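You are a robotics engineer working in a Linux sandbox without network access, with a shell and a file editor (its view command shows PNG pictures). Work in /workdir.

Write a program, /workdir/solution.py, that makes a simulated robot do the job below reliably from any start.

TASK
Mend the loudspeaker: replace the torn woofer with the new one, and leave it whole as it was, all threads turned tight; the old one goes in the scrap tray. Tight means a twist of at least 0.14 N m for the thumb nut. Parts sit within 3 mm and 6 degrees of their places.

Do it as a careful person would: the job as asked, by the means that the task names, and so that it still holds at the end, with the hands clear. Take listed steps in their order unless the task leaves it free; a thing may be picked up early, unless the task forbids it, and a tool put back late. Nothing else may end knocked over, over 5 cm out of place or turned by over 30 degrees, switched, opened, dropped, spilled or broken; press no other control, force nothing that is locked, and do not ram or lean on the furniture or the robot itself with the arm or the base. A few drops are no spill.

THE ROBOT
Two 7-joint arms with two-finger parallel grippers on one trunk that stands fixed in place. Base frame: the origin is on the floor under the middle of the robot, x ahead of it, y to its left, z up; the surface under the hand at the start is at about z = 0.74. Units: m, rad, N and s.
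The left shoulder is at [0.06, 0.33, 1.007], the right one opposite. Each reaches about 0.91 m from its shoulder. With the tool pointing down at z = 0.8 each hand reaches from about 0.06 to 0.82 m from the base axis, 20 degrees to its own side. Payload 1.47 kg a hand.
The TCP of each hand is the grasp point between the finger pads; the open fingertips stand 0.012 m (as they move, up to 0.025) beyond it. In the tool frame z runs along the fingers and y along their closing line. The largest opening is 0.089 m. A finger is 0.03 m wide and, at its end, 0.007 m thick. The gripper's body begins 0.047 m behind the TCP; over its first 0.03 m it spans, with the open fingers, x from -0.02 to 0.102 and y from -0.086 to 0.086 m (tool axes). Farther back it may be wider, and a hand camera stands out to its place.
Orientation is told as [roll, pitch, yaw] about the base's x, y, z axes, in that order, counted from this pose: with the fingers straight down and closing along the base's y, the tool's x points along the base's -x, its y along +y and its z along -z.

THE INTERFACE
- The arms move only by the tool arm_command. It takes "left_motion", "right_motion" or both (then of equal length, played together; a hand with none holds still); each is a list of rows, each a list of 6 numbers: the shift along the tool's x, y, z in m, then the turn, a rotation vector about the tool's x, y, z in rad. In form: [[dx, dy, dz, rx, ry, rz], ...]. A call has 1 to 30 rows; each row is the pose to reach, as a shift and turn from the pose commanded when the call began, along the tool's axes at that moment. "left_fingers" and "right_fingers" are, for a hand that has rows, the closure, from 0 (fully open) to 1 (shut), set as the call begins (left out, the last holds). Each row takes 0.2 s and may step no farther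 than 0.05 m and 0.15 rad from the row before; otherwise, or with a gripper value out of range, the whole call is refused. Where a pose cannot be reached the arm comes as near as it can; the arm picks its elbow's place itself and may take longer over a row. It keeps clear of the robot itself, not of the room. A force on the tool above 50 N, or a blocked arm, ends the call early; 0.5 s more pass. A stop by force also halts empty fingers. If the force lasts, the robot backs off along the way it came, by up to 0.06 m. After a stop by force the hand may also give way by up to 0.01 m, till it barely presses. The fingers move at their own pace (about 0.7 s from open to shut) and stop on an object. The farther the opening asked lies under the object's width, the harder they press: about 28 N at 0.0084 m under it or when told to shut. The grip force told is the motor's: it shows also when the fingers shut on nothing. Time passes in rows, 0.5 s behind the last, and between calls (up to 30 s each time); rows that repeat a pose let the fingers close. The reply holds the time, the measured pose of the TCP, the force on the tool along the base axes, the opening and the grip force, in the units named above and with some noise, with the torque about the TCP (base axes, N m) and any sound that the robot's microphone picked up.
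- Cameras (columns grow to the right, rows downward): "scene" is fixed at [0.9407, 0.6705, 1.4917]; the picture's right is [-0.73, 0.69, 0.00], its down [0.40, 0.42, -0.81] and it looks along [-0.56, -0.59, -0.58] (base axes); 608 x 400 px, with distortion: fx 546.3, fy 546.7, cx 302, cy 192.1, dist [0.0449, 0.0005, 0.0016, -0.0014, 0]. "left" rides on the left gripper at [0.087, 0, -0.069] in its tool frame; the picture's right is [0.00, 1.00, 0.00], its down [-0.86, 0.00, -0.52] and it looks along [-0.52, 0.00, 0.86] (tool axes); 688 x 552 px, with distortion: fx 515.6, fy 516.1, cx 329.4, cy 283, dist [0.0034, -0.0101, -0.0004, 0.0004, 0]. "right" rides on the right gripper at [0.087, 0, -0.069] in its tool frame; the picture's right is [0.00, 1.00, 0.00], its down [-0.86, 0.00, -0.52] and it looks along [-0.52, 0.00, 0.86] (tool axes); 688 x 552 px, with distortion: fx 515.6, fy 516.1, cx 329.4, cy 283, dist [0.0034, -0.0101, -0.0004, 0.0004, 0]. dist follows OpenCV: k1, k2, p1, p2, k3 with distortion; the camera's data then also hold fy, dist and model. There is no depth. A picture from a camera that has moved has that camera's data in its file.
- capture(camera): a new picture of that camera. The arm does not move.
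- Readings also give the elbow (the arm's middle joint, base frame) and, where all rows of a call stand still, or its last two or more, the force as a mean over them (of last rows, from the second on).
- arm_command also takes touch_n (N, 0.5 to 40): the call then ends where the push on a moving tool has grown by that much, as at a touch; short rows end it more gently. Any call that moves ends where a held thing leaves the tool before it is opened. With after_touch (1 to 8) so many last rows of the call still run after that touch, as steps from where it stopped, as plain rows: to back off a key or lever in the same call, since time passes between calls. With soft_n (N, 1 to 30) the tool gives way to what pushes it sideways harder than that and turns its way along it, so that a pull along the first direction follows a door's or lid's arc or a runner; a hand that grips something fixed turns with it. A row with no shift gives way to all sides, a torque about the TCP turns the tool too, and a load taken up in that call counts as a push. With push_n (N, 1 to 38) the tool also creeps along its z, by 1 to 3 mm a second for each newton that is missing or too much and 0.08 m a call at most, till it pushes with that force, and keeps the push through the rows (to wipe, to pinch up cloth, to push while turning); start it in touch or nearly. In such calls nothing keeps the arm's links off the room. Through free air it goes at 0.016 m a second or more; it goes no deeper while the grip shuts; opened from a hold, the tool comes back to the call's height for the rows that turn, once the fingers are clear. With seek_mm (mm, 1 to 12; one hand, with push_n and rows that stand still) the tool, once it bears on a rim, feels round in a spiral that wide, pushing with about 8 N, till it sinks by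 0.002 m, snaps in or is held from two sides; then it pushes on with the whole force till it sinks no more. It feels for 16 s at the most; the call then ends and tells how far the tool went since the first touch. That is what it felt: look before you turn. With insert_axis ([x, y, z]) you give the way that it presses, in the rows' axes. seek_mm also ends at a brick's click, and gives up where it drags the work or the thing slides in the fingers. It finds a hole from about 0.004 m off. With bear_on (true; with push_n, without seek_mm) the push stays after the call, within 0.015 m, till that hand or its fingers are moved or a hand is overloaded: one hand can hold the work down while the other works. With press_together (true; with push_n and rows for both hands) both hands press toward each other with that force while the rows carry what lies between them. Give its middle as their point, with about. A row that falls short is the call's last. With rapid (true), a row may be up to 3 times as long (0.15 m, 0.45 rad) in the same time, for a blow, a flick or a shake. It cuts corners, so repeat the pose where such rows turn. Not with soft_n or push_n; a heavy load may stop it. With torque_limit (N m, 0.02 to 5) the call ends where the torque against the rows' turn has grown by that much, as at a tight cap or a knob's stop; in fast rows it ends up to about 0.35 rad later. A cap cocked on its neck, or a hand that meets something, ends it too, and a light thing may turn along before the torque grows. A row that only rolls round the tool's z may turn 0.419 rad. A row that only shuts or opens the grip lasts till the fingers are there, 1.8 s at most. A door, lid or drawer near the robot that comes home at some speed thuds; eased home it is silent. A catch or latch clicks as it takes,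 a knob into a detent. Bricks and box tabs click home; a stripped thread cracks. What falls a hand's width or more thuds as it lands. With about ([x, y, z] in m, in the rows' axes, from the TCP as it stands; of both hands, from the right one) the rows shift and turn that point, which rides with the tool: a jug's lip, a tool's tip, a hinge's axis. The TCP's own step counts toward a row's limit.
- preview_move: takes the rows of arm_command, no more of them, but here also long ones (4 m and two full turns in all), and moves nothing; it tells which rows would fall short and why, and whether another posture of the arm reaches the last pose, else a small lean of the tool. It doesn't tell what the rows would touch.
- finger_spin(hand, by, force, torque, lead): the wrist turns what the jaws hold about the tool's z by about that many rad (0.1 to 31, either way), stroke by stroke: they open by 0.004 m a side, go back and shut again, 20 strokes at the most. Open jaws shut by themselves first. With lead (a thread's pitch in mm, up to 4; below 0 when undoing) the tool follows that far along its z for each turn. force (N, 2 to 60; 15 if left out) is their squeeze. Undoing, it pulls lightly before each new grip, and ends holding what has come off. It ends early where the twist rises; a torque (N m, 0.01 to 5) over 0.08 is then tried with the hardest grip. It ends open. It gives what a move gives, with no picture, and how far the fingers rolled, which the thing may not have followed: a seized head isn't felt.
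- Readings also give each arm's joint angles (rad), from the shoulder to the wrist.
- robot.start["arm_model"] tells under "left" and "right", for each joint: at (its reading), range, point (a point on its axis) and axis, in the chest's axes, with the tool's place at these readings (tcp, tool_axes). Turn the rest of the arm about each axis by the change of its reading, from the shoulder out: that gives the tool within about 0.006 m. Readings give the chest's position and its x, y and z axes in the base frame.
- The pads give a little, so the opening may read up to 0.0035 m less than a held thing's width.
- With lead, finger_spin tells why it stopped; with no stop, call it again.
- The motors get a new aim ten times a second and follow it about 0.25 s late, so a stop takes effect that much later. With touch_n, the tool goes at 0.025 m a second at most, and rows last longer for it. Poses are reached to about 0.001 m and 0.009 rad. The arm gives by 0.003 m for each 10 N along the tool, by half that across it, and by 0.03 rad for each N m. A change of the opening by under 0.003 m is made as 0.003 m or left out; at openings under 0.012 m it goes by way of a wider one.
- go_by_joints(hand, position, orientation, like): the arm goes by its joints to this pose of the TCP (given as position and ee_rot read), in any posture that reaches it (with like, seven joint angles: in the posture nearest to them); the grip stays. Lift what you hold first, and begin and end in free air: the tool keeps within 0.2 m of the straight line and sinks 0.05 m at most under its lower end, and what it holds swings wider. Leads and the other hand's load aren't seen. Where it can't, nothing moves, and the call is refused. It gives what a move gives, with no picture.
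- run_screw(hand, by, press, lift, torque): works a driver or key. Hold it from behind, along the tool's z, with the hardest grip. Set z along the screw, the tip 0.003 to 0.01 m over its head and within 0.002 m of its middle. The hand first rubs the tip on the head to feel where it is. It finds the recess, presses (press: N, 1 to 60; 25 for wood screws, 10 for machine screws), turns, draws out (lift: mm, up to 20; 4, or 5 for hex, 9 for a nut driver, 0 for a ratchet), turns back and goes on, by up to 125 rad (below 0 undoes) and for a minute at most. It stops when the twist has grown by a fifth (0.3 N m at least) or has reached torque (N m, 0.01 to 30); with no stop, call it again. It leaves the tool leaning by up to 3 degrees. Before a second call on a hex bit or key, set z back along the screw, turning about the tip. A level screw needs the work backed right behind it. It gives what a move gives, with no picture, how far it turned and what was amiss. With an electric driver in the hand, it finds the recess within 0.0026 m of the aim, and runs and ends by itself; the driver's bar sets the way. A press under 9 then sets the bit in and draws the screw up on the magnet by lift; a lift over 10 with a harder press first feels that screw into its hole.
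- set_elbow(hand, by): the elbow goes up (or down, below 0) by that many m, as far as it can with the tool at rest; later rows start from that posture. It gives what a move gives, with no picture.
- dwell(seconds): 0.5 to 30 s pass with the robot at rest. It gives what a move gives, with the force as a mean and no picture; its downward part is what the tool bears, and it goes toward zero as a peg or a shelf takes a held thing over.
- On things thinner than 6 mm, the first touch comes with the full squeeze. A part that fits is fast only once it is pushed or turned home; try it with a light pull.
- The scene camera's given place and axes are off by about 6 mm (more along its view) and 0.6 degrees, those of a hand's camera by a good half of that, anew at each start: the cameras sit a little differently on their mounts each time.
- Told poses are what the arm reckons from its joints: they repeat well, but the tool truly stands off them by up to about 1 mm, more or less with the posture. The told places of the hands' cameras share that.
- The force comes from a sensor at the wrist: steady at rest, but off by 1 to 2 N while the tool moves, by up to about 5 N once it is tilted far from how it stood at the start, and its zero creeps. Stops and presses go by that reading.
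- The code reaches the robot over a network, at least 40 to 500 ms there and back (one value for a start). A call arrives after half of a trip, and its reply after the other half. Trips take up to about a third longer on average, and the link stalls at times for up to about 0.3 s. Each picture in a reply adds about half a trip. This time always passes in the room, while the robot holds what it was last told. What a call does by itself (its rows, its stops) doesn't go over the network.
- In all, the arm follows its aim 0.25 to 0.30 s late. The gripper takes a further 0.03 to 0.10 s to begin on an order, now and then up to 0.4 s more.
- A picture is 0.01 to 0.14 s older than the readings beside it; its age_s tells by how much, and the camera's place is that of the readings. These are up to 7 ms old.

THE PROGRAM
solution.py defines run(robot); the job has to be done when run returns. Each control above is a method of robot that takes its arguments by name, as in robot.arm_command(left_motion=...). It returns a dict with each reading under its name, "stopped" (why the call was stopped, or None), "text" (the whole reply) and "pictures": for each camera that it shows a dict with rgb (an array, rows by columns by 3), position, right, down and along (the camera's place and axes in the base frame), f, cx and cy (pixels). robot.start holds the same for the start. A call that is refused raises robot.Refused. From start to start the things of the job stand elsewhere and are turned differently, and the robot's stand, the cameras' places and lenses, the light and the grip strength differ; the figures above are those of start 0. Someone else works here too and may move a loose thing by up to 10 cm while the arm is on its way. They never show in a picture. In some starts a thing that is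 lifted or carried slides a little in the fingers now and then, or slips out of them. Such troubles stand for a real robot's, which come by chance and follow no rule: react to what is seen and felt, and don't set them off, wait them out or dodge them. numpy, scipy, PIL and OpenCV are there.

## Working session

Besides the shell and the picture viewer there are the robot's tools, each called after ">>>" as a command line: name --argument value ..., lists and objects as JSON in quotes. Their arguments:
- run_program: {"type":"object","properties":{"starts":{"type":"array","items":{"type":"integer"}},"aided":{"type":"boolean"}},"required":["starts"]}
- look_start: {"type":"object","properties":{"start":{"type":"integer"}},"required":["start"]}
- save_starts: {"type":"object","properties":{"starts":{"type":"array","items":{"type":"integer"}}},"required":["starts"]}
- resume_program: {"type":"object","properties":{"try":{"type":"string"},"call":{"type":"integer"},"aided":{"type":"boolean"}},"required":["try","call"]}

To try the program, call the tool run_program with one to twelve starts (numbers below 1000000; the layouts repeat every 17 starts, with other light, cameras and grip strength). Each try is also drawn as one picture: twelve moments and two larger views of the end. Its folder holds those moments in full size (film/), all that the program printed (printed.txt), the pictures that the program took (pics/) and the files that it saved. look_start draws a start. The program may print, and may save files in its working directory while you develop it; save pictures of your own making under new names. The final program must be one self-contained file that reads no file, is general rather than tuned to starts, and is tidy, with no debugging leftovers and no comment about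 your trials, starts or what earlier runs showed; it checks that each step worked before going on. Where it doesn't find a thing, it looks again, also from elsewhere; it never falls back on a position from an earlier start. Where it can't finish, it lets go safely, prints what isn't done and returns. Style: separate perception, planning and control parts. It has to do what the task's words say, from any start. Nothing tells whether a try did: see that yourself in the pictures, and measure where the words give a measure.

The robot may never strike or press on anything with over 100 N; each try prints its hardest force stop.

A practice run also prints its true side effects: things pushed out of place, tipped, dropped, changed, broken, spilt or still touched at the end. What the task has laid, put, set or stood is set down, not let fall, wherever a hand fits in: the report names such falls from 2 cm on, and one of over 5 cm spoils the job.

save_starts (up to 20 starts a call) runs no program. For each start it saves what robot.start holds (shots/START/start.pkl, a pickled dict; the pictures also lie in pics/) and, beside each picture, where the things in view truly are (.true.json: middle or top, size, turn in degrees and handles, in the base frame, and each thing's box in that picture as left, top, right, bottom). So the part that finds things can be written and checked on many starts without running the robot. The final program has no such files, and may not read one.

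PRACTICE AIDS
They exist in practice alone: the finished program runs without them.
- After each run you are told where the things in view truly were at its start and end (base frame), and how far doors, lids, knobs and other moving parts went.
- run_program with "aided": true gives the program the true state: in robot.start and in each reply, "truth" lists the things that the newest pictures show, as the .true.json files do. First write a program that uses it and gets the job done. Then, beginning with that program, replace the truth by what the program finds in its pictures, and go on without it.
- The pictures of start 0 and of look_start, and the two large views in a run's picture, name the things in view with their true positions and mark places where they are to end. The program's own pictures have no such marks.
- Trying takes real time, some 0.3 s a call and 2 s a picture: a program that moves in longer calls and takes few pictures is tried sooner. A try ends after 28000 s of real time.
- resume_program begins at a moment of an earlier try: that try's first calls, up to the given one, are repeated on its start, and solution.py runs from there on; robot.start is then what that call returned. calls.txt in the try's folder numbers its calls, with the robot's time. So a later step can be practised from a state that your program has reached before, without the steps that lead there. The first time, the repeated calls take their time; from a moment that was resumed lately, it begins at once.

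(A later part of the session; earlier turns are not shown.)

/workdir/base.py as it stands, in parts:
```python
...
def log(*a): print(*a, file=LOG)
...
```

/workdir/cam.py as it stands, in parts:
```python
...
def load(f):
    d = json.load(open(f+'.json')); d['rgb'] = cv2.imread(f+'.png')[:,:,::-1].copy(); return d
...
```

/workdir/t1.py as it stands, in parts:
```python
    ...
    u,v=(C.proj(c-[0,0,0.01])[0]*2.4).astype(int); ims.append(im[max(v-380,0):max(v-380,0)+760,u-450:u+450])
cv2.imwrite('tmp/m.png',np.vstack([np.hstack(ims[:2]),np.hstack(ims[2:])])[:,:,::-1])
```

```bash
cd /workdir; cat > lg.sh <<'EOF'
#!/bin/bash
# usage: lg.sh run from to
sed -n "$2,$3p" runs/$1/log.txt | sed -E 's/ +/ /g; s/\[ /[/g; s/ \]/]/g; s/stops so far: [0-9]+, the hardest at [0-9]+ N//; s/ M \[[^ ]+ [^ ]+ ([^]]+)\]/ Mz \1/; s/\[(-?[0-9.]+), (-?[0-9.]+), (-?[0-9.]+)\] F/y\3 F/' | cut -c1-${4:-170}
EOF
chmod +x lg.sh; ./lg.sh 006_start0 26 95; echo ....; ./lg.sh 006_start0 365 395
```

```text
move [0.6183 0.1691 0.94] t 30.3 p [0.6182 0.1688 0.9402] y-1.023 F [0.2 0. 0.3] Mz -0.01 w 0.0 21.9 q7 2.316 
grip t 31.1 p [0.6181 0.1687 0.94] y-1.024 F [0.15 -0.14 -0.06] Mz -0.01 w 0.0 22.7 q7 2.316 
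move [0.6183 0.1691 0.933] t 32.0 p [0.6183 0.1689 0.9331] y-1.024 F [0.1 0. 0.1] Mz 0. w 0.0 22.6 q7 2.314 
move [0.6183 0.1691 0.92] t 34.4 p [0.6183 0.1687 0.9274] y-1.024 F [-0.2 -0.1 0.5] Mz 0. w 0.0 22.3 q7 2.314 stopped in row 9 (left hand): the force on the tool changed 
dwell t 35.6 p [0.6184 0.1687 0.9274] y-1.024 F [-0.07 -0.16 0.24] Mz 0.01 w 0.0 22.9 q7 2.314 
move [0.6183 0.1691 0.96] t 36.5 p [0.6176 0.1692 0.9594] y-1.023 F [-0.3 -0.2 -0.1] Mz -0.01 w 0.0 22.7 q7 2.321 
roll 5.04 t 39.7 p [0.6181 0.1686 0.9598] y0.222 F [0.1 -0.2 -0.1] Mz -0.02 w 0.0 22.3 q7 -2.529 
move [0.632 0.108 0.94] t 41.0 p [0.6321 0.1088 0.9404] y-0.077 F [0.4 0.2 0.3] Mz -0.01 w 0.028 0.0 q7 -2.705 
move [0.6319 0.1074 0.9397] t 41.9 p [0.6316 0.1081 0.9402] y-0.075 F [0.2 -0.3 0.1] Mz -0.01 w 0.028 0.0 q7 -2.702 
 snap 10 abovenut
move [0.632 0.108 0.904] t 43.0 p [0.6321 0.1081 0.905] y-0.075 F [0.9 -0.5 1.3] Mz -0.04 w 0.028 0.1 q7 -2.69 
grip t 44.1 p [0.632 0.1079 0.9046] y-0.075 F [-0.07 -0.46 2.3] Mz -0.02 w 0.0208 27.6 q7 -2.688 
roll -0.08 t 44.9 p [0.632 0.1079 0.9046] y0.002 F [-0.3 0.1 2.5] Mz -0.07 w 0.0208 27.7 q7 -2.616 
roll -0.08 t 45.8 p [0.632 0.1079 0.9046] y0.084 F [-0.5 -0.5 2.7] Mz -0.06 w 0.0208 28.0 q7 -2.539 
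roll -0.08 t 46.7 p [0.632 0.1079 0.9046] y0.162 F [-0.6 -0.2 2.8] Mz -0.05 w 0.0208 28.3 q7 -2.466 
roll -0.08 t 47.6 p [0.632 0.1079 0.9046] y0.237 F [-0.5 0. 2.7] Mz -0.05 w 0.0208 27.8 q7 -2.395 
roll -5.38 t 51.0 p [0.6319 0.1079 0.9055] y-0.661 F [0. -0.4 0.4] Mz 0.02 w 0.0208 27.8 q7 2.67 
grip t 52.1 p [0.6318 0.1079 0.9054] y-0.661 F [0.01 -0.19 0.09] Mz -0.01 w 0.0284 0.0 q7 2.672 
back t 56.0 p [0.632 0.1079 0.9051] y-0.077 F [0.6 -0.8 1.4] Mz -0.03 w 0.0284 0.0 q7 -2.698 
grip t 57.3 p [0.6319 0.1079 0.9046] y-0.075 F [0.18 -0.24 1.83] Mz -0.03 w 0.0208 27.7 q7 -2.697 
roll -5.70 t 60.7 p [0.632 0.1079 0.9055] y-0.656 F [0.9 -0.8 -0.2] Mz -0.03 w 0.0208 27.2 q7 2.67 
grip t 61.8 p [0.6321 0.1082 0.9055] y-0.66 F [0.1 -0.26 0.28] Mz -0.02 w 0.0284 0.1 q7 2.667 
back t 65.7 p [0.6319 0.1082 0.905] y-0.08 F [0.1 -0.3 1.6] Mz -0.02 w 0.0284 0.1 q7 -2.714 
grip t 66.7 p [0.6318 0.1082 0.9047] y-0.078 F [0. -0.17 2.12] Mz 0.01 w 0.0216 27.5 q7 -2.714 
roll -5.70 t 70.2 p [0.6318 0.1082 0.9057] y-0.66 F [-0.6 0.4 0.6] Mz -0.04 w 0.0208 27.7 q7 2.653 
grip t 71.3 p [0.6318 0.1082 0.9056] y-0.66 F [0. -0.22 0.32] Mz -0.02 w 0.0276 0.0 q7 2.655 
back t 75.2 p [0.6325 0.1086 0.905] y-0.079 F [0.5 0.1 2.] Mz -0.03 w 0.0276 0.4 q7 -2.723 
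grip t 76.3 p [0.6323 0.1083 0.9047] y-0.077 F [1.12 -0.27 2.16] Mz -0.02 w 0.0216 27.7 q7 -2.721 
roll -5.70 t 79.8 p [0.6323 0.1079 0.9058] y-0.654 F [0.1 -2.4 -0.6] Mz 0. w 0.0216 27.9 q7 2.649 
grip t 80.9 p [0.632 0.1084 0.9057] y-0.661 F [-0.1 -0.38 -0.02] Mz -0.01 w 0.0284 0.1 q7 2.642 
back t 84.8 p [0.6322 0.1083 0.9052] y-0.082 F [0.7 0. 1.1] Mz -0.03 w 0.0284 0.2 q7 -2.73 
grip t 85.8 p [0.6319 0.1082 0.9049] y-0.082 F [0.06 -0.08 0.45] Mz -0.03 w 0.0208 29.0 q7 -2.731 
roll -5.70 t 90.2 p [0.6317 0.1082 0.9056] y-0.662 F [0.5 -0.5 -2.7] Mz 0. w 0.0208 28.4 q7 2.627 
grip t 92.1 p [0.6317 0.1082 0.9065] y-0.662 F [-0.07 -0.05 -0.67] Mz -0.01 w 0.0276 0.0 q7 2.627 
back t 96.0 p [0.6318 0.1081 0.9061] y-0.081 F [0. 0.1 0.4] Mz -0.01 w 0.0276 0.1 q7 -2.733 
grip t 97.0 p [0.6315 0.1083 0.9055] y-0.081 F [-0.04 -0.08 0.02] Mz 0. w 0.0208 27.8 q7 -2.733 
roll -5.70 t 101.3 p [0.6318 0.1085 0.9064] y-0.661 F [0.9 -0.6 -2.5] Mz 0. w 0.0208 27.9 q7 2.625 
grip t 103.7 p [0.6319 0.1084 0.9083] y-0.661 F [0.09 -0.08 -0.5] Mz 0. w 0.028 0.1 q7 2.627 
back t 107.6 p [0.6322 0.1083 0.9071] y-0.082 F [0.1 -0.1 0.] Mz -0.01 w 0.028 0.0 q7 -2.751 
grip t 108.7 p [0.632 0.1082 0.9068] y-0.08 F [-0.03 -0.5 -0.02] Mz 0. w 0.0216 27.9 q7 -2.751 
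roll -5.70 t 112.2 p [0.6317 0.1083 0.9082] y-0.656 F [-0.1 0.1 -0.2] Mz -0.02 w 0.0216 28.0 q7 2.623 
grip t 113.4 p [0.6318 0.1087 0.9084] y-0.658 F [0.1 -0.02 -0.17] Mz -0.01 w 0.0284 0.1 q7 2.618 
back t 117.3 p [0.6319 0.1082 0.9076] y-0.079 F [0.1 0. 0.3] Mz 0. w 0.0284 0.1 q7 -2.754 
grip t 118.4 p [0.6318 0.1082 0.9075] y-0.077 F [0. -0.02 0.23] Mz 0. w 0.0212 28.1 q7 -2.754 
roll -5.70 t 122.0 p [0.6324 0.1085 0.9098] y-0.663 F [-0.1 -0.1 -0.2] Mz -0.01 w 0.0212 27.6 q7 2.602 
grip t 123.1 p [0.6324 0.1085 0.9096] y-0.66 F [-0.04 -0.03 -0.03] Mz -0.01 w 0.0284 0.2 q7 2.604 
back t 126.9 p [0.6318 0.1081 0.9093] y-0.08 F [0.2 0.2 0.1] Mz -0.01 w 0.0284 0.0 q7 -2.766 
grip t 128.0 p [0.6316 0.1083 0.9088] y-0.079 F [0.06 0.16 0.14] Mz -0.01 w 0.0208 28.0 q7 -2.765 
roll -5.70 t 131.5 p [0.6321 0.1085 0.9111] y-0.663 F [-0.2 -0.1 0.1] Mz -0.01 w 0.0208 27.7 q7 2.595 
grip t 132.6 p [0.6322 0.1083 0.9104] y-0.66 F [0.04 0.02 0.06] Mz 0. w 0.0276 0.1 q7 2.597 
back t 136.4 p [0.6321 0.1085 0.9101] y-0.08 F [0.5 0.1 -0.4] Mz 0. w 0.0276 0.0 q7 -2.772 
grip t 137.5 p [0.6316 0.1085 0.9095] y-0.078 F [-0.01 -0.25 0.33] Mz -0.02 w 0.0208 27.7 q7 -2.77 
roll -5.70 t 141.0 p [0.6323 0.1087 0.9117] y-0.661 F [-1.4 -0.9 1.9] Mz -0.02 w 0.0208 27.9 q7 2.594 
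strokes 10
 snap 11 nutoff
 true thumb nut [([0.632, 0.109, 0.885], -45.0, 0), ([0.664, 0.212, 0.877], -77.0, 0), ([0.559, 0.188, 0.877], -77.0, 0)]
move [0.632 0.108 0.9263] t 142.7 p [0.6314 0.1085 0.9266] y-0.665 F [0. 0.1 -0.2] Mz -0.01 w 0.0208 27.8 q7 2.599 
 snap 12 nutheld
 true thumb nut [([0.632, 0.108, 0.9], -46.0, 0), ([0.664, 0.212, 0.877], -77.0, 0), ([0.559, 0.188, 0.877], -77.0, 0)]
move [0.6868 0.0968 0.9263] t 144.6 p [0.6862 0.0966 0.9264] y-1.159 F [0. -0.3 -0.5] Mz -0.01 w 0.0208 27.8 q7 2.15 
 snap 13 nutheld
move [0.6868 0.0968 0.906] t 145.8 p [0.6868 0.0973 0.9059] y-1.157 F [0.3 0.1 -0.4] Mz -0.01 w 0.0208 27.4 q7 2.143 
move [0.6868 0.0968 0.888] t 148.7 p [0.6868 0.0973 0.8978] y-1.157 F [0.4 0.1 0.7] Mz -0.01 w 0.0208 27.8 q7 2.142 stopped in row 11 (left hand): the force on the tool c
 snap 14 nutdown
 true thumb nut [([0.687, 0.097, 0.871], -74.0, 0), ([0.664, 0.212, 0.877], -77.0, 0), ([0.559, 0.188, 0.877], -77.0, 0)]
grip t 150.0 p [0.6868 0.0973 0.8976] y-1.157 F [0.09 0.13 0.39] Mz -0.01 w 0.0316 0.1 q7 2.142 
move [0.6868 0.0968 0.94] t 151.1 p [0.6866 0.0965 0.9405] y-1.157 F [0.4 0.2 -0.1] Mz -0.01 w 0.0316 0.1 q7 2.166 
 snap 15 nutparked
 true thumb nut [([0.687, 0.097, 0.871], -74.0, 0), ([0.664, 0.212, 0.877], -77.0, 0), ([0.559, 0.188, 0.877], -77.0, 0)]
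roll 4.73 t 154.4 p [0.6869 0.0965 0.9401] y0.393 F [-0.1 0.3 0.1] Mz 0. w 0.0316 0.1 q7 -2.323 
....
roll -0.63 t 522.1 p [0.6142 0.1659 0.9801] y-1.295 F [0.2 0. -0.5] Mz -0.02 w 0.0888 0.0 q7 1.911 
move [0.6849 0.0969 0.97] t 523.3 p [0.6856 0.0973 0.9695] y-0.996 F [0. -0.1 0.] Mz -0.02 w 0.0888 0.1 q7 2.295 
 snap 79 findnut
move [0.673 0.095 0.97] t 524.6 p [0.673 0.0945 0.9702] y-1.0 F [0.2 0. -0.2] Mz -0.02 w 0.0336 0.1 q7 2.286 
move [0.673 0.095 0.938] t 525.5 p [0.6737 0.0947 0.939] y-1.0 F [0.1 -0.1 0.1] Mz -0.01 w 0.0336 0.1 q7 2.257 
move [0.6724 0.0952 0.9372] t 526.3 p [0.6729 0.0945 0.9367] y-1.0 F [0.2 0. -0.2] Mz 0. w 0.0336 0.1 q7 2.255 
move [0.6725 0.0956 0.9382] t 527.2 p [0.6729 0.096 0.938] y-1.0 F [0.3 0.1 -0.2] Mz -0.01 w 0.0336 0.0 q7 2.253 
move [0.6726 0.0948 0.9382] t 528.1 p [0.6728 0.0946 0.9377] y-1.0 F [0.3 -0.1 -0.3] Mz 0. w 0.0336 0.2 q7 2.257 
 snap 80 abovenut
move [0.673 0.095 0.898] t 530.5 p [0.6727 0.095 0.8973] y-1.0 F [0. -0.1 -0.2] Mz 0. w 0.0336 0.1 q7 2.238 
grip t 532.0 p [0.6728 0.0952 0.8978] y-1.0 F [0.32 0.04 0.17] Mz 0. w 0.0208 27.9 q7 2.238 
 snap 81 gripnut
move [0.673 0.095 0.918] t 534.1 p [0.6733 0.095 0.9181] y-1.0 F [0.4 0. -0.8] Mz 0. w 0.0208 27.7 q7 2.248 
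 snap 82 liftnut
move [0.673 0.095 0.935] t 535.4 p [0.6733 0.0949 0.935] y-1.0 F [0.4 0. -0.5] Mz 0. w 0.0208 27.8 q7 2.258 
move [0.6288 0.1066 0.935] t 536.6 p [0.6283 0.1072 0.9342] y-0.662 F [0.4 0.1 -0.7] Mz -0.02 w 0.0208 27.2 q7 2.552 
move [0.6288 0.1066 0.916] t 537.5 p [0.629 0.1071 0.9159] y-0.665 F [0.6 0.4 -0.5] Mz 0. w 0.0208 27.7 q7 2.539 
move [0.6287 0.1062 0.9161] t 538.4 p [0.6288 0.1068 0.9158] y-0.665 F [0.4 0. -0.5] Mz 0. w 0.0208 28.0 q7 2.541 
 snap 83 hovernut
 true thumb nut [([0.629, 0.107, 0.889], -51.0, 1), ([0.587, 0.075, 0.871], 17.0, 0), ([0.697, 0.048, 0.871], 24.0, 0)]
move [0.6287 0.1062 0.9021] t 540.9 p [0.6287 0.107 0.9097] y-0.665 F [0.4 0.3 -0.1] Mz 0.02 w 0.0208 28.2 q7 2.538 stopped in row 8 (left hand): the force on the tool ch
 snap 84 nuton
 true thumb nut [([0.629, 0.106, 0.883], -51.0, 0), ([0.587, 0.075, 0.871], 17.0, 0), ([0.697, 0.048, 0.871], 24.0, 0)]
move [0.6287 0.107 0.9087] t 542.0 p [0.6287 0.107 0.9097] y-0.663 F [-0.5 0.6 1.7] Mz 0.03 w 0.0208 27.8 q7 2.538 
roll 5.70 t 545.5 p [0.6286 0.1064 0.909] y-0.085 F [1.1 0.6 2.2] Mz 0.01 w 0.0208 27.3 q7 -2.806 
 snap 85 nutturned
 true thumb nut [([0.629, 0.106, 0.882], -18.0, 0), ([0.587, 0.075, 0.871], 17.0, 0), ([0.697, 0.048, 0.871], 24.0, 0)]
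move [0.6287 0.107 0.9103] t 547.0 p [0.6286 0.1064 0.909] y-0.084 F [1.7 0. -1.9] Mz -0.03 w 0.0208 28.1 q7 -2.805 
not engaged
move [0.6287 0.107 0.9153] t 547.8 p [0.6286 0.1064 0.909] y-0.082 F [4.8 -1.6 -9.9] Mz -0.03 w 0.0208 27.7 q7 -2.803 
 snap 86 notengaged
```

```bash
cd /workdir; for s in 1 2 7 9 10 14 16; do echo == $s; grep -n -A2 "^strokes" runs/006_start$s/log.txt | grep -v snap | grep -v '^--' | paste - - | sed -E 's/ +/ /g' | cut -c1-170; grep -n -A1 nutparked runs/006_start$s/log.txt | tail -1| cut -c1-170; done; ./lg.sh 006_start1 33 62 150
```

```text
== 1
83:strokes 10	85- true thumb nut [([0.481, 0.042, 0.883], -102.0, 0), ([0.58, 0.084, 0.877], -127.0, 0), ([0.494, 0.15, 0.877], -127.0, 0)]
132:strokes 7	134- true thumb nut [([0.481, 0.042, 0.883], -102.0, 0), ([0.581, 0.084, 0.885], -7.0, 0), ([0.494, 0.15, 0.877], -127.0, 0)]
169:strokes 4	171- true thumb nut [([0.485, 0.027, 0.871], 169.0, 180), ([0.426, 0.055, 0.871], -36.0, 0), ([0.461, 0.153, 0.881], 105.0, 0)]
184-     true thumb nut [([0.512, -0.153, 0.871], 178.0, 180), ([0.449, -0.134, 0.871], -27.0, 0), ([0.469, -0.032, 0.88], 77.0, 0)]
== 2
83:strokes 10	85- true thumb nut [([0.522, 0.163, 0.883], -79.0, 0), ([0.596, 0.242, 0.877], -103.0, 0), ([0.491, 0.267, 0.877], -103.0, 0)]
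132:strokes 7	134- true thumb nut [([0.522, 0.163, 0.883], -79.0, 0), ([0.596, 0.242, 0.884], 22.0, 0), ([0.491, 0.267, 0.877], -103.0, 0)]
181:strokes 7	183- true thumb nut [([0.521, 0.163, 0.883], -77.0, 0), ([0.466, 0.153, 0.871], -7.0, 0), ([0.488, 0.266, 0.884], 21.0, 0)]
196-     true thumb nut [([0.557, 0.116, 0.871], 149.0, 180), ([0.478, 0.142, 0.871], -9.0, 0), ([0.554, 0.087, 0.873], -5.0, 18)]
== 7
83:strokes 10	85- true thumb nut [([0.613, 0.179, 0.867], -14.0, 117), ([0.686, 0.205, 0.877], -116.0, 0), ([0.588, 0.253, 0.877], -116.0, 0)]
133:strokes 7	135- true thumb nut [([0.613, 0.179, 0.867], -14.0, 116), ([0.686, 0.206, 0.884], 4.0, 2), ([0.589, 0.253, 0.877], -116.0, 0)]
182:strokes 7	184- true thumb nut [([0.615, 0.179, 0.867], 5.0, 110), ([0.54, 0.15, 0.871], -25.0, 0), ([0.574, 0.254, 0.885], 11.0, 0)]
197-     true thumb nut [([0.612, 0.181, 0.866], 9.0, 91), ([0.549, 0.147, 0.871], -25.0, 0), ([0.604, 0.059, 0.871], -19.0, 0)]
== 9
80:strokes 10	82- true thumb nut [([0.47, 0.047, 0.883], -86.0, 0), ([0.559, 0.109, 0.877], -115.0, 0), ([0.461, 0.154, 0.877], -115.0, 0)]
129:strokes 7	131- true thumb nut [([0.47, 0.047, 0.883], -86.0, 0), ([0.559, 0.109, 0.884], 13.0, 0), ([0.461, 0.154, 0.877], -115.0, 0)]
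167:strokes 5	169- true thumb nut [([0.465, 0.046, 0.883], -82.0, 0), ([0.414, 0.048, 0.871], -15.0, 0), ([0.453, 0.154, 0.881], 78.0, 0)]
182-     true thumb nut [([0.513, -0.131, 0.883], -74.0, 0), ([0.461, -0.136, 0.871], -5.0, 0), ([0.484, -0.027, 0.881], 46.0, 0)]
== 10
69:strokes 7	71- true thumb nut [([0.386, 0.057, 0.884], 64.0, 0), ([0.387, 0.165, 0.877], -60.0, 0), ([0.293, 0.112, 0.877], -60.0, 0)]
117:strokes 7	119- true thumb nut [([0.443, 0.065, 0.871], 40.0, 0), ([0.387, 0.165, 0.884], 65.0, 0), ([0.293, 0.112, 0.877], -60.0, 0)]
163:strokes 7	165- true thumb nut [([0.45, 0.066, 0.872], 93.0, 84), ([0.353, 0.012, 0.871], 37.0, 0), ([0.292, 0.112, 0.884], 64.0, 0)]
178-     true thumb nut [([0.459, 0.066, 0.872], 92.0, 84), ([0.363, 0.012, 0.871], 37.0, 0), ([0.467, 0.022, 0.871], 34.0, 0)]
== 14
82:strokes 10	84- true thumb nut [([0.58, 0.127, 0.883], -47.0, 0), ([0.598, 0.234, 0.877], -69.0, 0), ([0.496, 0.196, 0.877], -69.0, 0)]
132:strokes 7	134- true thumb nut [([0.58, 0.127, 0.883], -47.0, 0), ([0.598, 0.234, 0.884], 55.0, 0), ([0.496, 0.196, 0.877], -69.0, 0)]
171:strokes 5	173- true thumb nut [([0.573, 0.123, 0.883], -40.0, 0), ([0.539, 0.089, 0.871], 23.0, 0), ([0.485, 0.186, 0.881], 127.0, 0)]
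186-     true thumb nut [([0.766, 0.016, 0.872], 108.0, 85), ([0.702, -0.005, 0.871], 25.0, 0), ([0.644, 0.089, 0.881], 96.0, 0)]
== 16
83:strokes 10	85- true thumb nut [([0.528, 0.11, 0.883], -64.0, 0), ([0.586, 0.202, 0.877], -92.0, 0), ([0.478, 0.207, 0.877], -92.0, 0)]
133:strokes 7	135- true thumb nut [([0.528, 0.11, 0.883], -64.0, 0), ([0.586, 0.202, 0.884], 34.0, 1), ([0.478, 0.207, 0.877], -92.0, 0)]
182:strokes 7	184- true thumb nut [([0.528, 0.111, 0.883], -63.0, 0), ([0.476, 0.09, 0.871], 6.0, 0), ([0.478, 0.207, 0.883], 34.0, 1)]
197-     true thumb nut [([0.528, 0.111, 0.883], -62.0, 0), ([0.478, 0.09, 0.871], 6.0, 0), ([0.577, 0.037, 0.872], 25.0, 84)]
move [0.481 0.042 0.94] t 49.0 p [0.4804 0.0426 0.9397] y-0.312 F [-0.2 0.3 0.4] Mz 0. w 0.0279 0.0 q7 -2.822 
move [0.4815 0.0415 0.9402] t 50.1 p [0.4806 0.0425 0.9401] y-0.312 F [0. 0.4 0.3] Mz 0. w 0.0279 0.1 q7 -2.822 
move [0.4818 0.0411 0.9402] t 51.3 p [0.4811 0.0414 0.9401] y-0.312 F [-0.1 0.1 0.3] Mz 0. w 0.0279 0.1 q7 -2.82 
move [0.4817 0.0416 0.9401] t 52.4 p [0.4811 0.0416 0.94] y-0.312 F [0. 0.1 0.3] Mz 0. w 0.0279 0.1 q7 -2.82 
 snap 10 abovenut
move [0.481 0.042 0.904] t 54.0 p [0.4807 0.0413 0.9058] y-0.313 F [0.3 -0.8 1.4] Mz -0.01 w 0.0275 0.0 q7 -2.801 
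grip t 55.4 p [0.4802 0.0414 0.9054] y-0.314 F [0.17 -1.61 2.66] Mz -0.02 w 0.0209 28.2 q7 -2.805 
roll -0.08 t 56.5 p [0.4801 0.0413 0.9053] y-0.236 F [-0.3 -2.5 2.5] Mz -0.09 w 0.0209 27.8 q7 -2.728 
roll -0.08 t 57.6 p [0.4801 0.0413 0.9053] y-0.157 F [-0.3 -2.9 2.6] Mz -0.07 w 0.0209 28.5 q7 -2.649 
roll -0.08 t 58.7 p [0.4801 0.0413 0.9053] y-0.077 F [-0.7 -3.2 2.7] Mz -0.04 w 0.0209 27.7 q7 -2.569 
roll -0.08 t 59.8 p [0.4801 0.0412 0.9053] y0.003 F [-0.6 -3.2 2.5] Mz -0.02 w 0.0209 27.4 q7 -2.492 
roll -5.38 t 63.5 p [0.4802 0.0417 0.9062] y-0.89 F [-0.4 -1.3 0.6] Mz -0.02 w 0.0209 27.7 q7 2.817 
grip t 64.8 p [0.4804 0.0422 0.9061] y-0.89 F [-0.48 -0.15 0.13] Mz 0.01 w 0.0275 0.0 q7 2.817 
back t 68.9 p [0.4803 0.042 0.9058] y-0.311 F [0. 0.2 2.8] Mz 0. w 0.0275 0.2 q7 -2.813 
grip t 70.2 p [0.4803 0.0415 0.9055] y-0.313 F [-0.85 0.15 3.74] Mz -0.02 w 0.0209 27.5 q7 -2.813 
roll -5.70 t 74.0 p [0.4802 0.0419 0.9066] y-0.89 F [-0.2 -0.7 3.2] Mz -0.01 w 0.0209 27.7 q7 2.805 
grip t 75.3 p [0.4799 0.0428 0.906] y-0.897 F [-0.1 -0.24 2.25] Mz 0.01 w 0.0275 0.1 q7 2.796 
back t 79.6 p [0.4801 0.0415 0.9056] y-0.314 F [-1. -1.3 2.7] Mz 0.02 w 0.0273 0.1 q7 -2.829 
grip t 80.9 p [0.4799 0.0417 0.9056] y-0.316 F [-1.49 -0.94 2.87] Mz -0.02 w 0.0216 27.9 q7 -2.831 
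roll -5.70 t 84.6 p [0.48 0.042 0.9066] y-0.894 F [0.4 -0.7 0.9] Mz 0. w 0.0209 28.4 q7 2.794 
grip t 86.1 p [0.4803 0.0423 0.906] y-0.895 F [-0.03 0.45 1.31] Mz 0. w 0.0275 0.3 q7 2.794 
back t 90.2 p [0.4808 0.0417 0.9057] y-0.312 F [-0.7 0. 3.5] Mz 0.02 w 0.0275 0.2 q7 -2.826 
grip t 91.5 p [0.4806 0.0414 0.9056] y-0.316 F [-0.56 -0.86 3.2] Mz 0. w 0.0209 27.6 q7 -2.836 
roll -5.70 t 95.2 p [0.4806 0.0414 0.9062] y-0.888 F [2. -3.4 -0.1] Mz -0.02 w 0.0209 27.9 q7 2.78 
grip t 97.0 p [0.4805 0.0416 0.906] y-0.885 F [0.02 -0.2 0.21] Mz 0. w 0.0275 0.1 q7 2.784 
back t 101.2 p [0.4803 0.0422 0.9058] y-0.314 F [-0.5 0.3 2.] Mz 0.01 w 0.0275 0.0 q7 -2.841 
grip t 102.6 p [0.4802 0.0416 0.9054] y-0.313 F [-0.57 -0.79 1.86] Mz 0.02 w 0.0209 27.2 q7 -2.84 
roll -5.70 t 106.3 p [0.4802 0.0417 0.9062] y-0.89 F [0.4 -1. -1.6] Mz 0.01 w 0.0209 28.3 q7 2.77 
grip t 107.6 p [0.4803 0.0421 0.9073] y-0.892 F [0.02 -0.05 -0.67] Mz 0. w 0.0275 0.1 q7 2.759 
back t 111.7 p [0.4802 0.0426 0.9057] y-0.31 F [-0.7 0. 1.4] Mz 0.01 w 0.0275 0.1 q7 -2.845 
```

```bash
cd /workdir; cat > t2.py <<'EOF'
import re,numpy as np,pickle,glob
for s in [0,1,2,7,9,10,14,16]:
    L=open(f'runs/006_start{s}/log.txt').read().split('\n')
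    t=[t for t in pickle.load(open(sorted(glob.glob(f'runs/006_start{s}/v*_cal.pkl'))[0],'rb'))['truth'] if t['name']=='thumb nut']
    c=np.mean([x['centre'] for x in t],0)
    k=0
    for i,l in enumerate(L):
        if 'abovenut' in l and k<3:
            k+=1
            out=[]
            for m in L[i+1:i+16]:
                if not m.startswith(('move','back','roll -5')): continue
                v=re.search(r' p \[(.*?)\] \[(.*?)\] F \[(.*?)\]',m)
                p=np.array(v[1].split(),float); y=float(v[2].split(',')[2]); F=np.array(v[3].split(),float)
                a=np.arctan2(*(c-p)[1::-1]); rel=np.degrees((y+np.pi/2-a+np.pi/2)%np.pi-np.pi/2)
                rad=F[:2]@[np.cos(a),np.sin(a)]
                out.append('%s rel%3.0f z%.4f Fz%4.1f Fin%4.1f'%(m[:4],rel,p[2],F[2],rad))
            print(s,k,' | '.join(out[:4]))
EOF
python3 t2.py
```

```text
0 1 move rel-17 z0.9050 Fz 1.3 Fin-0.7 | roll rel-50 z0.9055 Fz 0.4 Fin-0.4 | back rel-17 z0.9051 Fz 1.4 Fin-0.9 | roll rel-50 z0.9055 Fz-0.2 Fin-1.0
0 2 move rel 53 z0.9039 Fz-0.1 Fin-0.1 | roll rel 19 z0.9054 Fz 0.4 Fin 2.4 | back rel 52 z0.9042 Fz 0.0 Fin-0.2 | roll rel 19 z0.9054 Fz 0.0 Fin-0.2
0 3 move rel-76 z0.9042 Fz 0.1 Fin 0.4 | roll rel 70 z0.9043 Fz-0.2 Fin 0.1 | back rel-76 z0.9032 Fz 0.4 Fin 0.1 | roll rel 70 z0.9044 Fz-2.0 Fin 1.0
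1 1 move rel 19 z0.9058 Fz 1.4 Fin-0.5 | roll rel-13 z0.9062 Fz 0.6 Fin-1.3 | back rel 20 z0.9058 Fz 2.8 Fin 0.2 | roll rel-13 z0.9066 Fz 3.2 Fin-0.7
1 2 move rel 89 z0.9043 Fz 0.3 Fin 0.3 | roll rel 54 z0.9048 Fz 0.1 Fin 0.5 | back rel 88 z0.9042 Fz 0.5 Fin 0.2 | roll rel 55 z0.9044 Fz-1.3 Fin-1.4
1 3 move rel-50 z0.9041 Fz 0.5 Fin-0.2 | roll rel-84 z0.9056 Fz-1.5 Fin 1.6 | back rel-50 z0.9039 Fz 0.6 Fin-0.6 | roll rel-84 z0.9059 Fz 1.4 Fin-0.9
2 1 move rel 10 z0.9048 Fz 1.8 Fin 0.1 | roll rel-23 z0.9060 Fz 0.3 Fin 0.2 | back rel 10 z0.9050 Fz 2.2 Fin 0.1 | roll rel-24 z0.9061 Fz 0.9 Fin 0.3
2 2 move rel 80 z0.9031 Fz-0.3 Fin-0.2 | roll rel 47 z0.9047 Fz-3.0 Fin-1.1 | back rel 80 z0.9045 Fz 0.1 Fin-0.2 | roll rel 47 z0.9059 Fz 0.0 Fin 0.1
2 3 move rel-41 z0.9033 Fz-0.2 Fin-1.7 | roll rel-74 z0.9054 Fz-2.7 Fin 0.2 | back rel-40 z0.9039 Fz 0.0 Fin 0.0 | roll rel-74 z0.9054 Fz 0.1 Fin-0.3
7 1 move rel 24 z0.9045 Fz 3.7 Fin-1.5 | roll rel-10 z0.9050 Fz-0.7 Fin-3.6 | back rel 24 z0.9048 Fz 4.4 Fin-1.0 | roll rel-10 z0.9056 Fz 0.7 Fin-2.9
7 2 move rel-88 z0.9049 Fz-0.1 Fin 0.2 | roll rel 60 z0.9054 Fz-2.7 Fin-0.5 | back rel-88 z0.9038 Fz-0.1 Fin 0.0 | roll rel 59 z0.9038 Fz-4.5 Fin-0.3
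7 3 move rel-35 z0.9041 Fz-0.2 Fin 0.1 | roll rel-70 z0.9048 Fz-2.5 Fin 2.3 | back rel-35 z0.9036 Fz 0.0 Fin 0.1 | roll rel-70 z0.9045 Fz-3.6 Fin 3.1
9 1 move rel  8 z0.9052 Fz 2.5 Fin-0.4 | roll rel-26 z0.9062 Fz 0.1 Fin 0.4 | back rel  8 z0.9051 Fz 1.9 Fin 0.2 | roll rel-26 z0.9063 Fz 0.2 Fin-0.0
9 2 move rel 78 z0.9051 Fz 0.0 Fin-0.5 | roll rel 45 z0.9058 Fz 0.1 Fin 0.4 | back rel 77 z0.9047 Fz-0.2 Fin-0.5 | roll rel 45 z0.9060 Fz-0.4 Fin 0.9
9 3 move rel-48 z0.9038 Fz 0.1 Fin 0.3 | roll rel-82 z0.9048 Fz-4.1 Fin 2.1 | back rel-49 z0.9039 Fz 0.1 Fin-0.1 | roll rel-82 z0.9062 Fz 0.9 Fin 0.2
10 1 move rel-53 z0.9033 Fz-0.5 Fin-0.0 | roll rel-86 z0.9047 Fz-1.1 Fin-1.2 | back rel-53 z0.9041 Fz 0.2 Fin-0.1 | roll rel-86 z0.9051 Fz-2.1 Fin-0.5
10 2 move rel 21 z0.9046 Fz 1.1 Fin 0.4 | roll rel-13 z0.9058 Fz-1.2 Fin-2.9 | back rel 21 z0.9045 Fz 1.2 Fin-0.1 | roll rel-12 z0.9057 Fz 0.9 Fin-0.1
10 3 move rel 65 z0.9047 Fz 0.1 Fin 0.0 | roll rel 31 z0.9057 Fz-2.2 Fin 0.5 | back rel 64 z0.9041 Fz 0.3 Fin 0.4 | roll rel 31 z0.9051 Fz 0.1 Fin-0.1
14 1 move rel-25 z0.9044 Fz 1.0 Fin-0.6 | roll rel-58 z0.9053 Fz-2.6 Fin-0.2 | back rel-24 z0.9044 Fz 0.4 Fin-0.4 | roll rel-58 z0.9054 Fz-0.4 Fin 0.0
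14 2 move rel 46 z0.9039 Fz 0.0 Fin-0.4 | roll rel 13 z0.9050 Fz-3.1 Fin-0.1 | back rel 46 z0.9051 Fz 0.2 Fin-0.1 | roll rel 13 z0.9052 Fz-3.0 Fin-1.2
14 3 move rel 88 z0.9045 Fz 0.1 Fin 0.4 | roll rel 54 z0.9050 Fz-0.1 Fin-0.3 | back rel 89 z0.9041 Fz 0.0 Fin 0.2 | roll rel 54 z0.9057 Fz 0.3 Fin-1.6
16 1 move rel -6 z0.9057 Fz 3.6 Fin 0.1 | roll rel-39 z0.9065 Fz 2.0 Fin-2.3 | back rel -6 z0.9056 Fz 3.0 Fin-0.5 | roll rel-39 z0.9067 Fz 1.6 Fin-1.9
16 2 move rel 65 z0.9034 Fz 0.0 Fin 0.2 | roll rel 32 z0.9058 Fz 0.0 Fin 0.4 | back rel 65 z0.9044 Fz 0.3 Fin 0.3 | roll rel 32 z0.9054 Fz-1.9 Fin 0.3
16 3 move rel-57 z0.9038 Fz-0.3 Fin-0.3 | roll rel 90 z0.9059 Fz 0.1 Fin 0.7 | back rel-57 z0.9034 Fz 0.1 Fin-0.1 | roll rel 89 z0.9047 Fz-1.8 Fin 1.3
```

```bash
cd /workdir; for s in 0 10; do echo == $s; a=$(grep -n abovenew runs/006_start$s/log.txt | cut -d: -f1); b=$(grep -n "putnew" runs/006_start$s/log.txt | cut -d: -f1); ./lg.sh 006_start$s $((a-1)) $((b+1)) 150 | grep -v "^ snap"; done; for s in 2 16; do echo == $s; a=$(grep -n hovernew runs/006_start$s/log.txt | cut -d: -f1); ./lg.sh 006_start$s $((a-1)) $((a+9)) 170| grep -v "^ snap"; done;  for s in 0 2 10; do echo == $s; a=$(grep -n hoverguard runs/006_start$s/log.txt | cut -d: -f1); ./lg.sh 006_start$s $((a-1)) $((a+9)) 170| grep -v "^ snap"; done
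```

```text
== 0
move [0.4293 0.4015 0.8672] t 431.3 p [0.4285 0.402 0.8668] y-3.119 F [0.3 -0.1 -0.1] Mz 0. w 0.0344 0.0 q7 0.169 
move [0.4284 0.4021 0.827] t 433.8 p [0.4275 0.4026 0.8262] y-3.119 F [0.3 -0.1 -0.1] Mz -0.01 w 0.0344 0.0 q7 0.077 
grip t 435.1 p [0.4276 0.4019 0.8263] y-3.122 F [0.29 -1. 0.05] Mz -0.02 w 0.0236 28.4 q7 0.073 
move [0.4284 0.4021 0.847] t 437.2 p [0.4273 0.402 0.8464] y-3.122 F [0.3 0. -4.6] Mz -0.01 w 0.0236 28.0 q7 0.138 
 true new woofer [([0.425, 0.396, 0.802], -119.0, 0)]
move [0.4284 0.4021 0.985] t 439.1 p [0.4274 0.4027 0.9849] y-3.122 F [0.3 0.1 -4.5] Mz -0.01 w 0.0236 28.1 q7 0.202 
roll -0.45 t 440.4 p [0.4273 0.4026 0.9837] y-2.676 F [-0.2 -0.4 -5.1] Mz -0.01 w 0.0236 28.3 q7 0.595 
move [0.6138 0.1668 0.985] t 442.7 p [0.6139 0.1679 0.9841] y-2.374 F [0.5 0.1 -4.3] Mz -0.01 w 0.0236 27.8 q7 0.86 
 true new woofer [([0.617, 0.162, 0.938], -76.0, 0)]
move [0.6138 0.1668 0.906] t 446.7 p [0.6133 0.1674 0.9051] y-2.375 F [0.3 0.1 -4.5] Mz 0. w 0.0236 27.5 q7 0.827 
move [0.6143 0.1662 0.9067] t 447.6 p [0.614 0.1665 0.9054] y-2.375 F [0.4 0. -4.5] Mz -0.01 w 0.0236 27.9 q7 0.829 
move [0.6141 0.1664 0.9072] t 448.5 p [0.6138 0.1667 0.9062] y-2.375 F [0.4 0.1 -4.4] Mz -0.01 w 0.0236 27.9 q7 0.829 
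 true new woofer [([0.617, 0.161, 0.861], -76.0, 0)]
 true speaker cabinet [([0.624, 0.126, 0.807], -76.0, 0)]
move [0.6141 0.1664 0.8872] t 452.2 p [0.6134 0.1666 0.8947] y-2.368 F [0.1 -1.1 -4.8] Mz 0.06 w 0.0236 28.5 q7 0.827 stopped in row 14 (left hand): t
 true new woofer [([0.616, 0.16, 0.85], -76.0, 1)]
seek t 470.1 p [0.6126 0.1661 0.8875] y-2.346 F [-0.62 -0.06 2.69] Mz 0.17 w 0.0236 27.6 q7 0.86 ['the left tool went since the first touch: [-0.001, 
 true new woofer [([0.615, 0.16, 0.843], -76.0, 0)]
grip t 472.3 p [0.6126 0.1661 0.8877] y-2.346 F [0.46 -0.26 -0.75] Mz 0. w 0.034 0.0 q7 0.862 
move [0.6126 0.1661 0.9477] t 473.3 p [0.6107 0.1668 0.9426] y-2.382 F [0.2 0.1 -0.5] Mz -0.01 w 0.034 0.1 q7 0.859 
 true new woofer [([0.615, 0.16, 0.843], -76.0, 0)]
== 10
move [0.3541 0.3477 0.868] t 422.8 p [0.3563 0.348 0.867] y-2.831 F [0.4 -0.3 -0.3] Mz 0.01 w 0.034 0.1 q7 0.956 
move [0.3565 0.3478 0.827] t 425.6 p [0.3584 0.3477 0.8256] y-2.831 F [0.4 0.7 -0.5] Mz 0. w 0.034 0.1 q7 0.981 
grip t 426.8 p [0.3582 0.3482 0.8258] y-2.831 F [-0.36 1.63 0.47] Mz 0. w 0.0236 27.8 q7 0.981 
move [0.3565 0.3478 0.847] t 429.4 p [0.3583 0.3476 0.8459] y-2.833 F [0.6 0. -0.2] Mz 0.01 w 0.0 22.7 q7 0.963 stopped in row 6 (left hand): the held
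 true new woofer [([0.356, 0.339, 0.781], -105.0, 0)]
move [0.3565 0.3478 0.985] t 431.4 p [0.3565 0.3478 0.9848] y-2.833 F [1.2 -0.1 0.3] Mz 0. w 0.0 22.7 q7 0.911 
roll -0.44 t 433.0 p [0.3566 0.3476 0.9848] y-2.393 F [0.6 0.1 -0.1] Mz 0. w 0.0 23.1 q7 1.272 
move [0.361 0.1104 0.985] t 435.8 p [0.3614 0.1113 0.9856] y-2.093 F [0.8 -0.4 -0.5] Mz 0.01 w 0.0 22.9 q7 1.887 
 true new woofer [([0.356, 0.339, 0.781], -105.0, 0)]
move [0.361 0.1104 0.906] t 440.9 p [0.3611 0.1101 0.9059] y-2.093 F [0.6 0.5 -0.1] Mz 0.01 w 0.0 22.9 q7 1.864 
 true new woofer [([0.356, 0.339, 0.781], -105.0, 0)]
 true speaker cabinet [([0.382, 0.074, 0.807], -60.0, 0)]
move [0.361 0.1104 0.886] t 446.3 p [0.3611 0.1099 0.8862] y-2.093 F [0.6 0.3 -0.3] Mz 0. w 0.0 22.7 q7 1.838 
 true new woofer [([0.356, 0.339, 0.781], -105.0, 0)]
grip t 448.1 p [0.3611 0.1099 0.8863] y-2.093 F [0.72 0.25 -0.26] Mz 0.01 w 0.034 0.1 q7 1.838 
move [0.3611 0.1099 0.9463] t 449.2 p [0.3613 0.1096 0.947] y-2.093 F [0.6 0. 0.] Mz 0.01 w 0.034 0.1 q7 1.881 
 true new woofer [([0.356, 0.339, 0.781], -105.0, 0)]
== 2
move [0.5452 0.2118 0.9063] t 549.6 p [0.546 0.2119 0.9057] y-2.86 F [0.3 0.3 -3.9] Mz 0. w 0.0236 27.6 q7 1.279 
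 true new woofer [([0.543, 0.205, 0.862], -104.0, 1)]
 true speaker cabinet [([0.536, 0.171, 0.807], -104.0, 0)]
move [0.5452 0.2118 0.8863] t 553.5 p [0.5466 0.2123 0.8965] y-2.86 F [1.1 0. -4.5] Mz 0.05 w 0.0236 28.1 q7 1.281 stopped in row 12 (left hand): the force on the tool ch
 true new woofer [([0.544, 0.205, 0.853], -104.0, 1)]
seek t 560.7 p [0.5484 0.2119 0.8875] y-2.834 F [0.87 1.36 2.85] Mz -0.01 w 0.0236 27.4 q7 1.3 stopped in row 3 (left hand): it sank and bears again, or is held from two 
 true new woofer [([0.545, 0.205, 0.843], -104.0, 0)]
grip t 562.8 p [0.5489 0.2118 0.8872] y-2.833 F [-0.01 0.04 -0.19] Mz 0. w 0.034 0.0 q7 1.3 
== 16
move [0.5358 0.1235 0.925] t 467.3 p [0.5567 -0.0722 1.0008] y-2.358 F [0.3 -0.5 -0.4] Mz -0.02 w 0.0 23.2 q7 1.471 ['left hand out of reach, approached as far as the arm
 true new woofer [([0.463, 0.379, 0.781], -71.0, 0)]
 true speaker cabinet [([0.529, 0.131, 0.807], -92.0, 0)]
move [0.5567 -0.0722 0.9808] t 470.9 p [0.5592 -0.074 0.9904] y-2.358 F [-0.1 -0.4 -0.7] Mz -0.02 w 0.0 22.6 q7 1.475 ['left hand out of reach, approached as far as the a
 true new woofer [([0.463, 0.379, 0.781], -71.0, 0)]
seek t 484.0 p [0.5599 -0.0744 0.9848] y-2.358 F [-0.05 -0.41 -0.38] Mz -0.02 w 0.0 23.1 q7 1.47 ['left hand out of reach, approached as far as the arm can: row 2, 3 (row
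 true new woofer [([0.463, 0.379, 0.781], -71.0, 0)]
grip t 485.8 p [0.5601 -0.0744 0.9849] y-2.356 F [-0.12 -0.4 -0.54] Mz -0.02 w 0.0341 0.0 q7 1.471 
== 0
move [0.6154 0.1668 0.9398] t 503.5 p [0.6138 0.1674 0.9352] y1.81 F [-0.1 0.2 -0.7] Mz -0.01 w 0.0228 28.0 q7 -1.15 
 true wire guard [([0.616, 0.159, 0.903], -76.0, 0)]
 true speaker cabinet [([0.624, 0.126, 0.807], -76.0, 0)]
move [0.6154 0.1668 0.9198] t 507.4 p [0.6142 0.1668 0.9253] y1.81 F [-0.1 0. 0.3] Mz -0.01 w 0.0228 27.7 q7 -1.154 stopped in row 15 (left hand): the force on the tool c
 true wire guard [([0.616, 0.158, 0.894], -76.0, 0)]
seek t 512.7 p [0.6138 0.1699 0.9165] y1.808 F [-0.53 -0.19 5.99] Mz 0. w 0.0228 27.9 q7 -1.168 stopped in row 3 (left hand): it sank and bears again, or is held from two
 true wire guard [([0.616, 0.161, 0.885], -76.0, 0)]
grip t 514.0 p [0.6138 0.1699 0.9163] y1.808 F [0.2 0.11 -0.01] Mz 0. w 0.0344 0.0 q7 -1.168 
== 2
move [0.5457 0.2115 0.9353] t 603.4 p [0.5465 0.2119 0.9345] y-2.864 F [-0.1 0. 0.2] Mz -0.01 w 0.0224 27.7 q7 1.237 
 true wire guard [([0.544, 0.204, 0.903], -104.0, 0)]
 true speaker cabinet [([0.536, 0.171, 0.807], -104.0, 0)]
move [0.5457 0.2115 0.9153] t 609.2 p [0.5467 0.2119 0.9166] y-2.864 F [1.4 1.9 2.1] Mz -0.03 w 0.0224 27.3 q7 1.25 
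 true wire guard [([0.544, 0.205, 0.885], -104.0, 0)]
grip t 611.3 p [0.5461 0.2114 0.915] y-2.864 F [0.32 0.49 0.82] Mz 0. w 0.0344 0.2 q7 1.251 
move [0.5461 0.2114 0.975] t 612.7 p [0.5454 0.2119 0.9746] y-2.864 F [0.4 0. 0.2] Mz 0. w 0.0344 0.1 q7 1.22 
 true wire guard [([0.544, 0.205, 0.884], -104.0, 0)]
== 10
move [0.3602 0.1104 0.9344] t 482.5 p [0.3606 0.1106 0.9348] y2.098 F [0.4 -0.1 -0.2] Mz 0.01 w 0.0228 27.9 q7 -0.072 
 true wire guard [([0.364, 0.105, 0.901], -60.0, 0)]
 true speaker cabinet [([0.382, 0.074, 0.807], -60.0, 0)]
move [0.3602 0.1104 0.9144] t 487.9 p [0.3607 0.11 0.9147] y2.096 F [2.6 0.3 -0.3] Mz -0.06 w 0.0228 28.0 q7 -0.075 
 true wire guard [([0.364, 0.104, 0.881], -60.0, 0)]
grip t 489.5 p [0.3606 0.11 0.9147] y2.096 F [1.26 0.32 0.08] Mz 0.01 w 0.0344 0.1 q7 -0.073 
move [0.3606 0.11 0.9747] t 490.8 p [0.3607 0.1096 0.9754] y2.096 F [0.7 -0.2 -0.2] Mz 0.01 w 0.0344 0.1 q7 -0.063 
 true wire guard [([0.364, 0.104, 0.88], -60.0, 0)]
```

```bash
cd /workdir; cat > vw.py <<'EOF'
import sys, glob, pickle, cv2, numpy as np
def loadv(f):
    d = pickle.load(open(f,'rb')); d['pic']['rgb'] = cv2.imdecode(d['pic']['png'],1); return d
def sheet(ims, cols, out='tmp/m.png'):
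    H=max(i.shape[0] for i in ims); W=max(i.shape[1] for i in ims)
    ims=[cv2.copyMakeBorder(i,0,H-i.shape[0],0,W-i.shape[1],0) for i in ims]
    while len(ims)%cols: ims.append(ims[0]*0)
    cv2.imwrite(out,np.vstack([np.hstack(ims[i:i+cols]) for i in range(0,len(ims),cols)])[:,:,::-1])
if __name__=='__main__':
    cols=int(sys.argv[1]); sc=float(sys.argv[2]); ims=[]
    for pat in sys.argv[3:]:
        for f in sorted(glob.glob('runs/'+pat+'.pkl')):
            im=cv2.resize(loadv(f)['pic']['rgb'],None,fx=sc,fy=sc,interpolation=cv2.INTER_AREA)
            cv2.putText(im,f[5:-4],(4,14),0,0.45,(255,255,0),1); ims.append(im)
    sheet(ims,cols)
EOF
python3 vw.py 4 0.68 '006_start0/*liftguard' '006_start0/*guardtable' '006_start0/v04[0-9]_empty' '006_start0/*liftnew' '006_start0/*hovernew' '006_start0/*hoverguard' '006_start0/*findnut' '006_start0/*hovernut' '006_start0/*intray'; ls runs/006_start0/*.pkl | xargs -n1 basename | tr '\n' ' ' | sed 's/.pkl//g'
```

```text
v001_survey v002_scene v003_survey v004_survey v005_far v006_cal v007_cal v008_cal v009_cal v010_abovenut v011_nutoff v012_nutheld v013_nutheld v014_nutdown v015_nutparked v016_abovenut v017_nutoff v018_nutheld v019_nutheld v020_nutdown v021_nutparked v022_abovenut v023_nutoff v024_nutheld v025_nutheld v026_nutdown v027_nutparked v028_nonuts v029_nonuts v030_nonuts v031_aboveguard v032_gripguard v033_liftguard v034_carryguard v035_lowguard v036_putguard v037_guardtable v038_noguard v039_noguard v040_noguard v041_aboveold v042_gripold v043_liftold v044_heldold v045_carryold v046_lowold v047_putold v048_intray v049_empty v050_empty v051_empty v052_empty v053_newfar v054_new v055_new v056_new v057_abovenew v058_gripnew v059_liftnew v060_heldnew v061_overnew v062_hovernew v063_downnew v064_seeknew v065_putnew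 v066_newin v067_newin v068_guardfar v069_aboveguard2 v070_gripguard2 v071_liftguard2 v072_overguard v073_hoverguard v074_downguard v075_seekguard v076_putguard v077_guardin v078_guardin v079_findnut v080_abovenut v081_gripnut v082_liftnut v083_hovernut v084_nuton v085_nutturned v086_notengaged 
```

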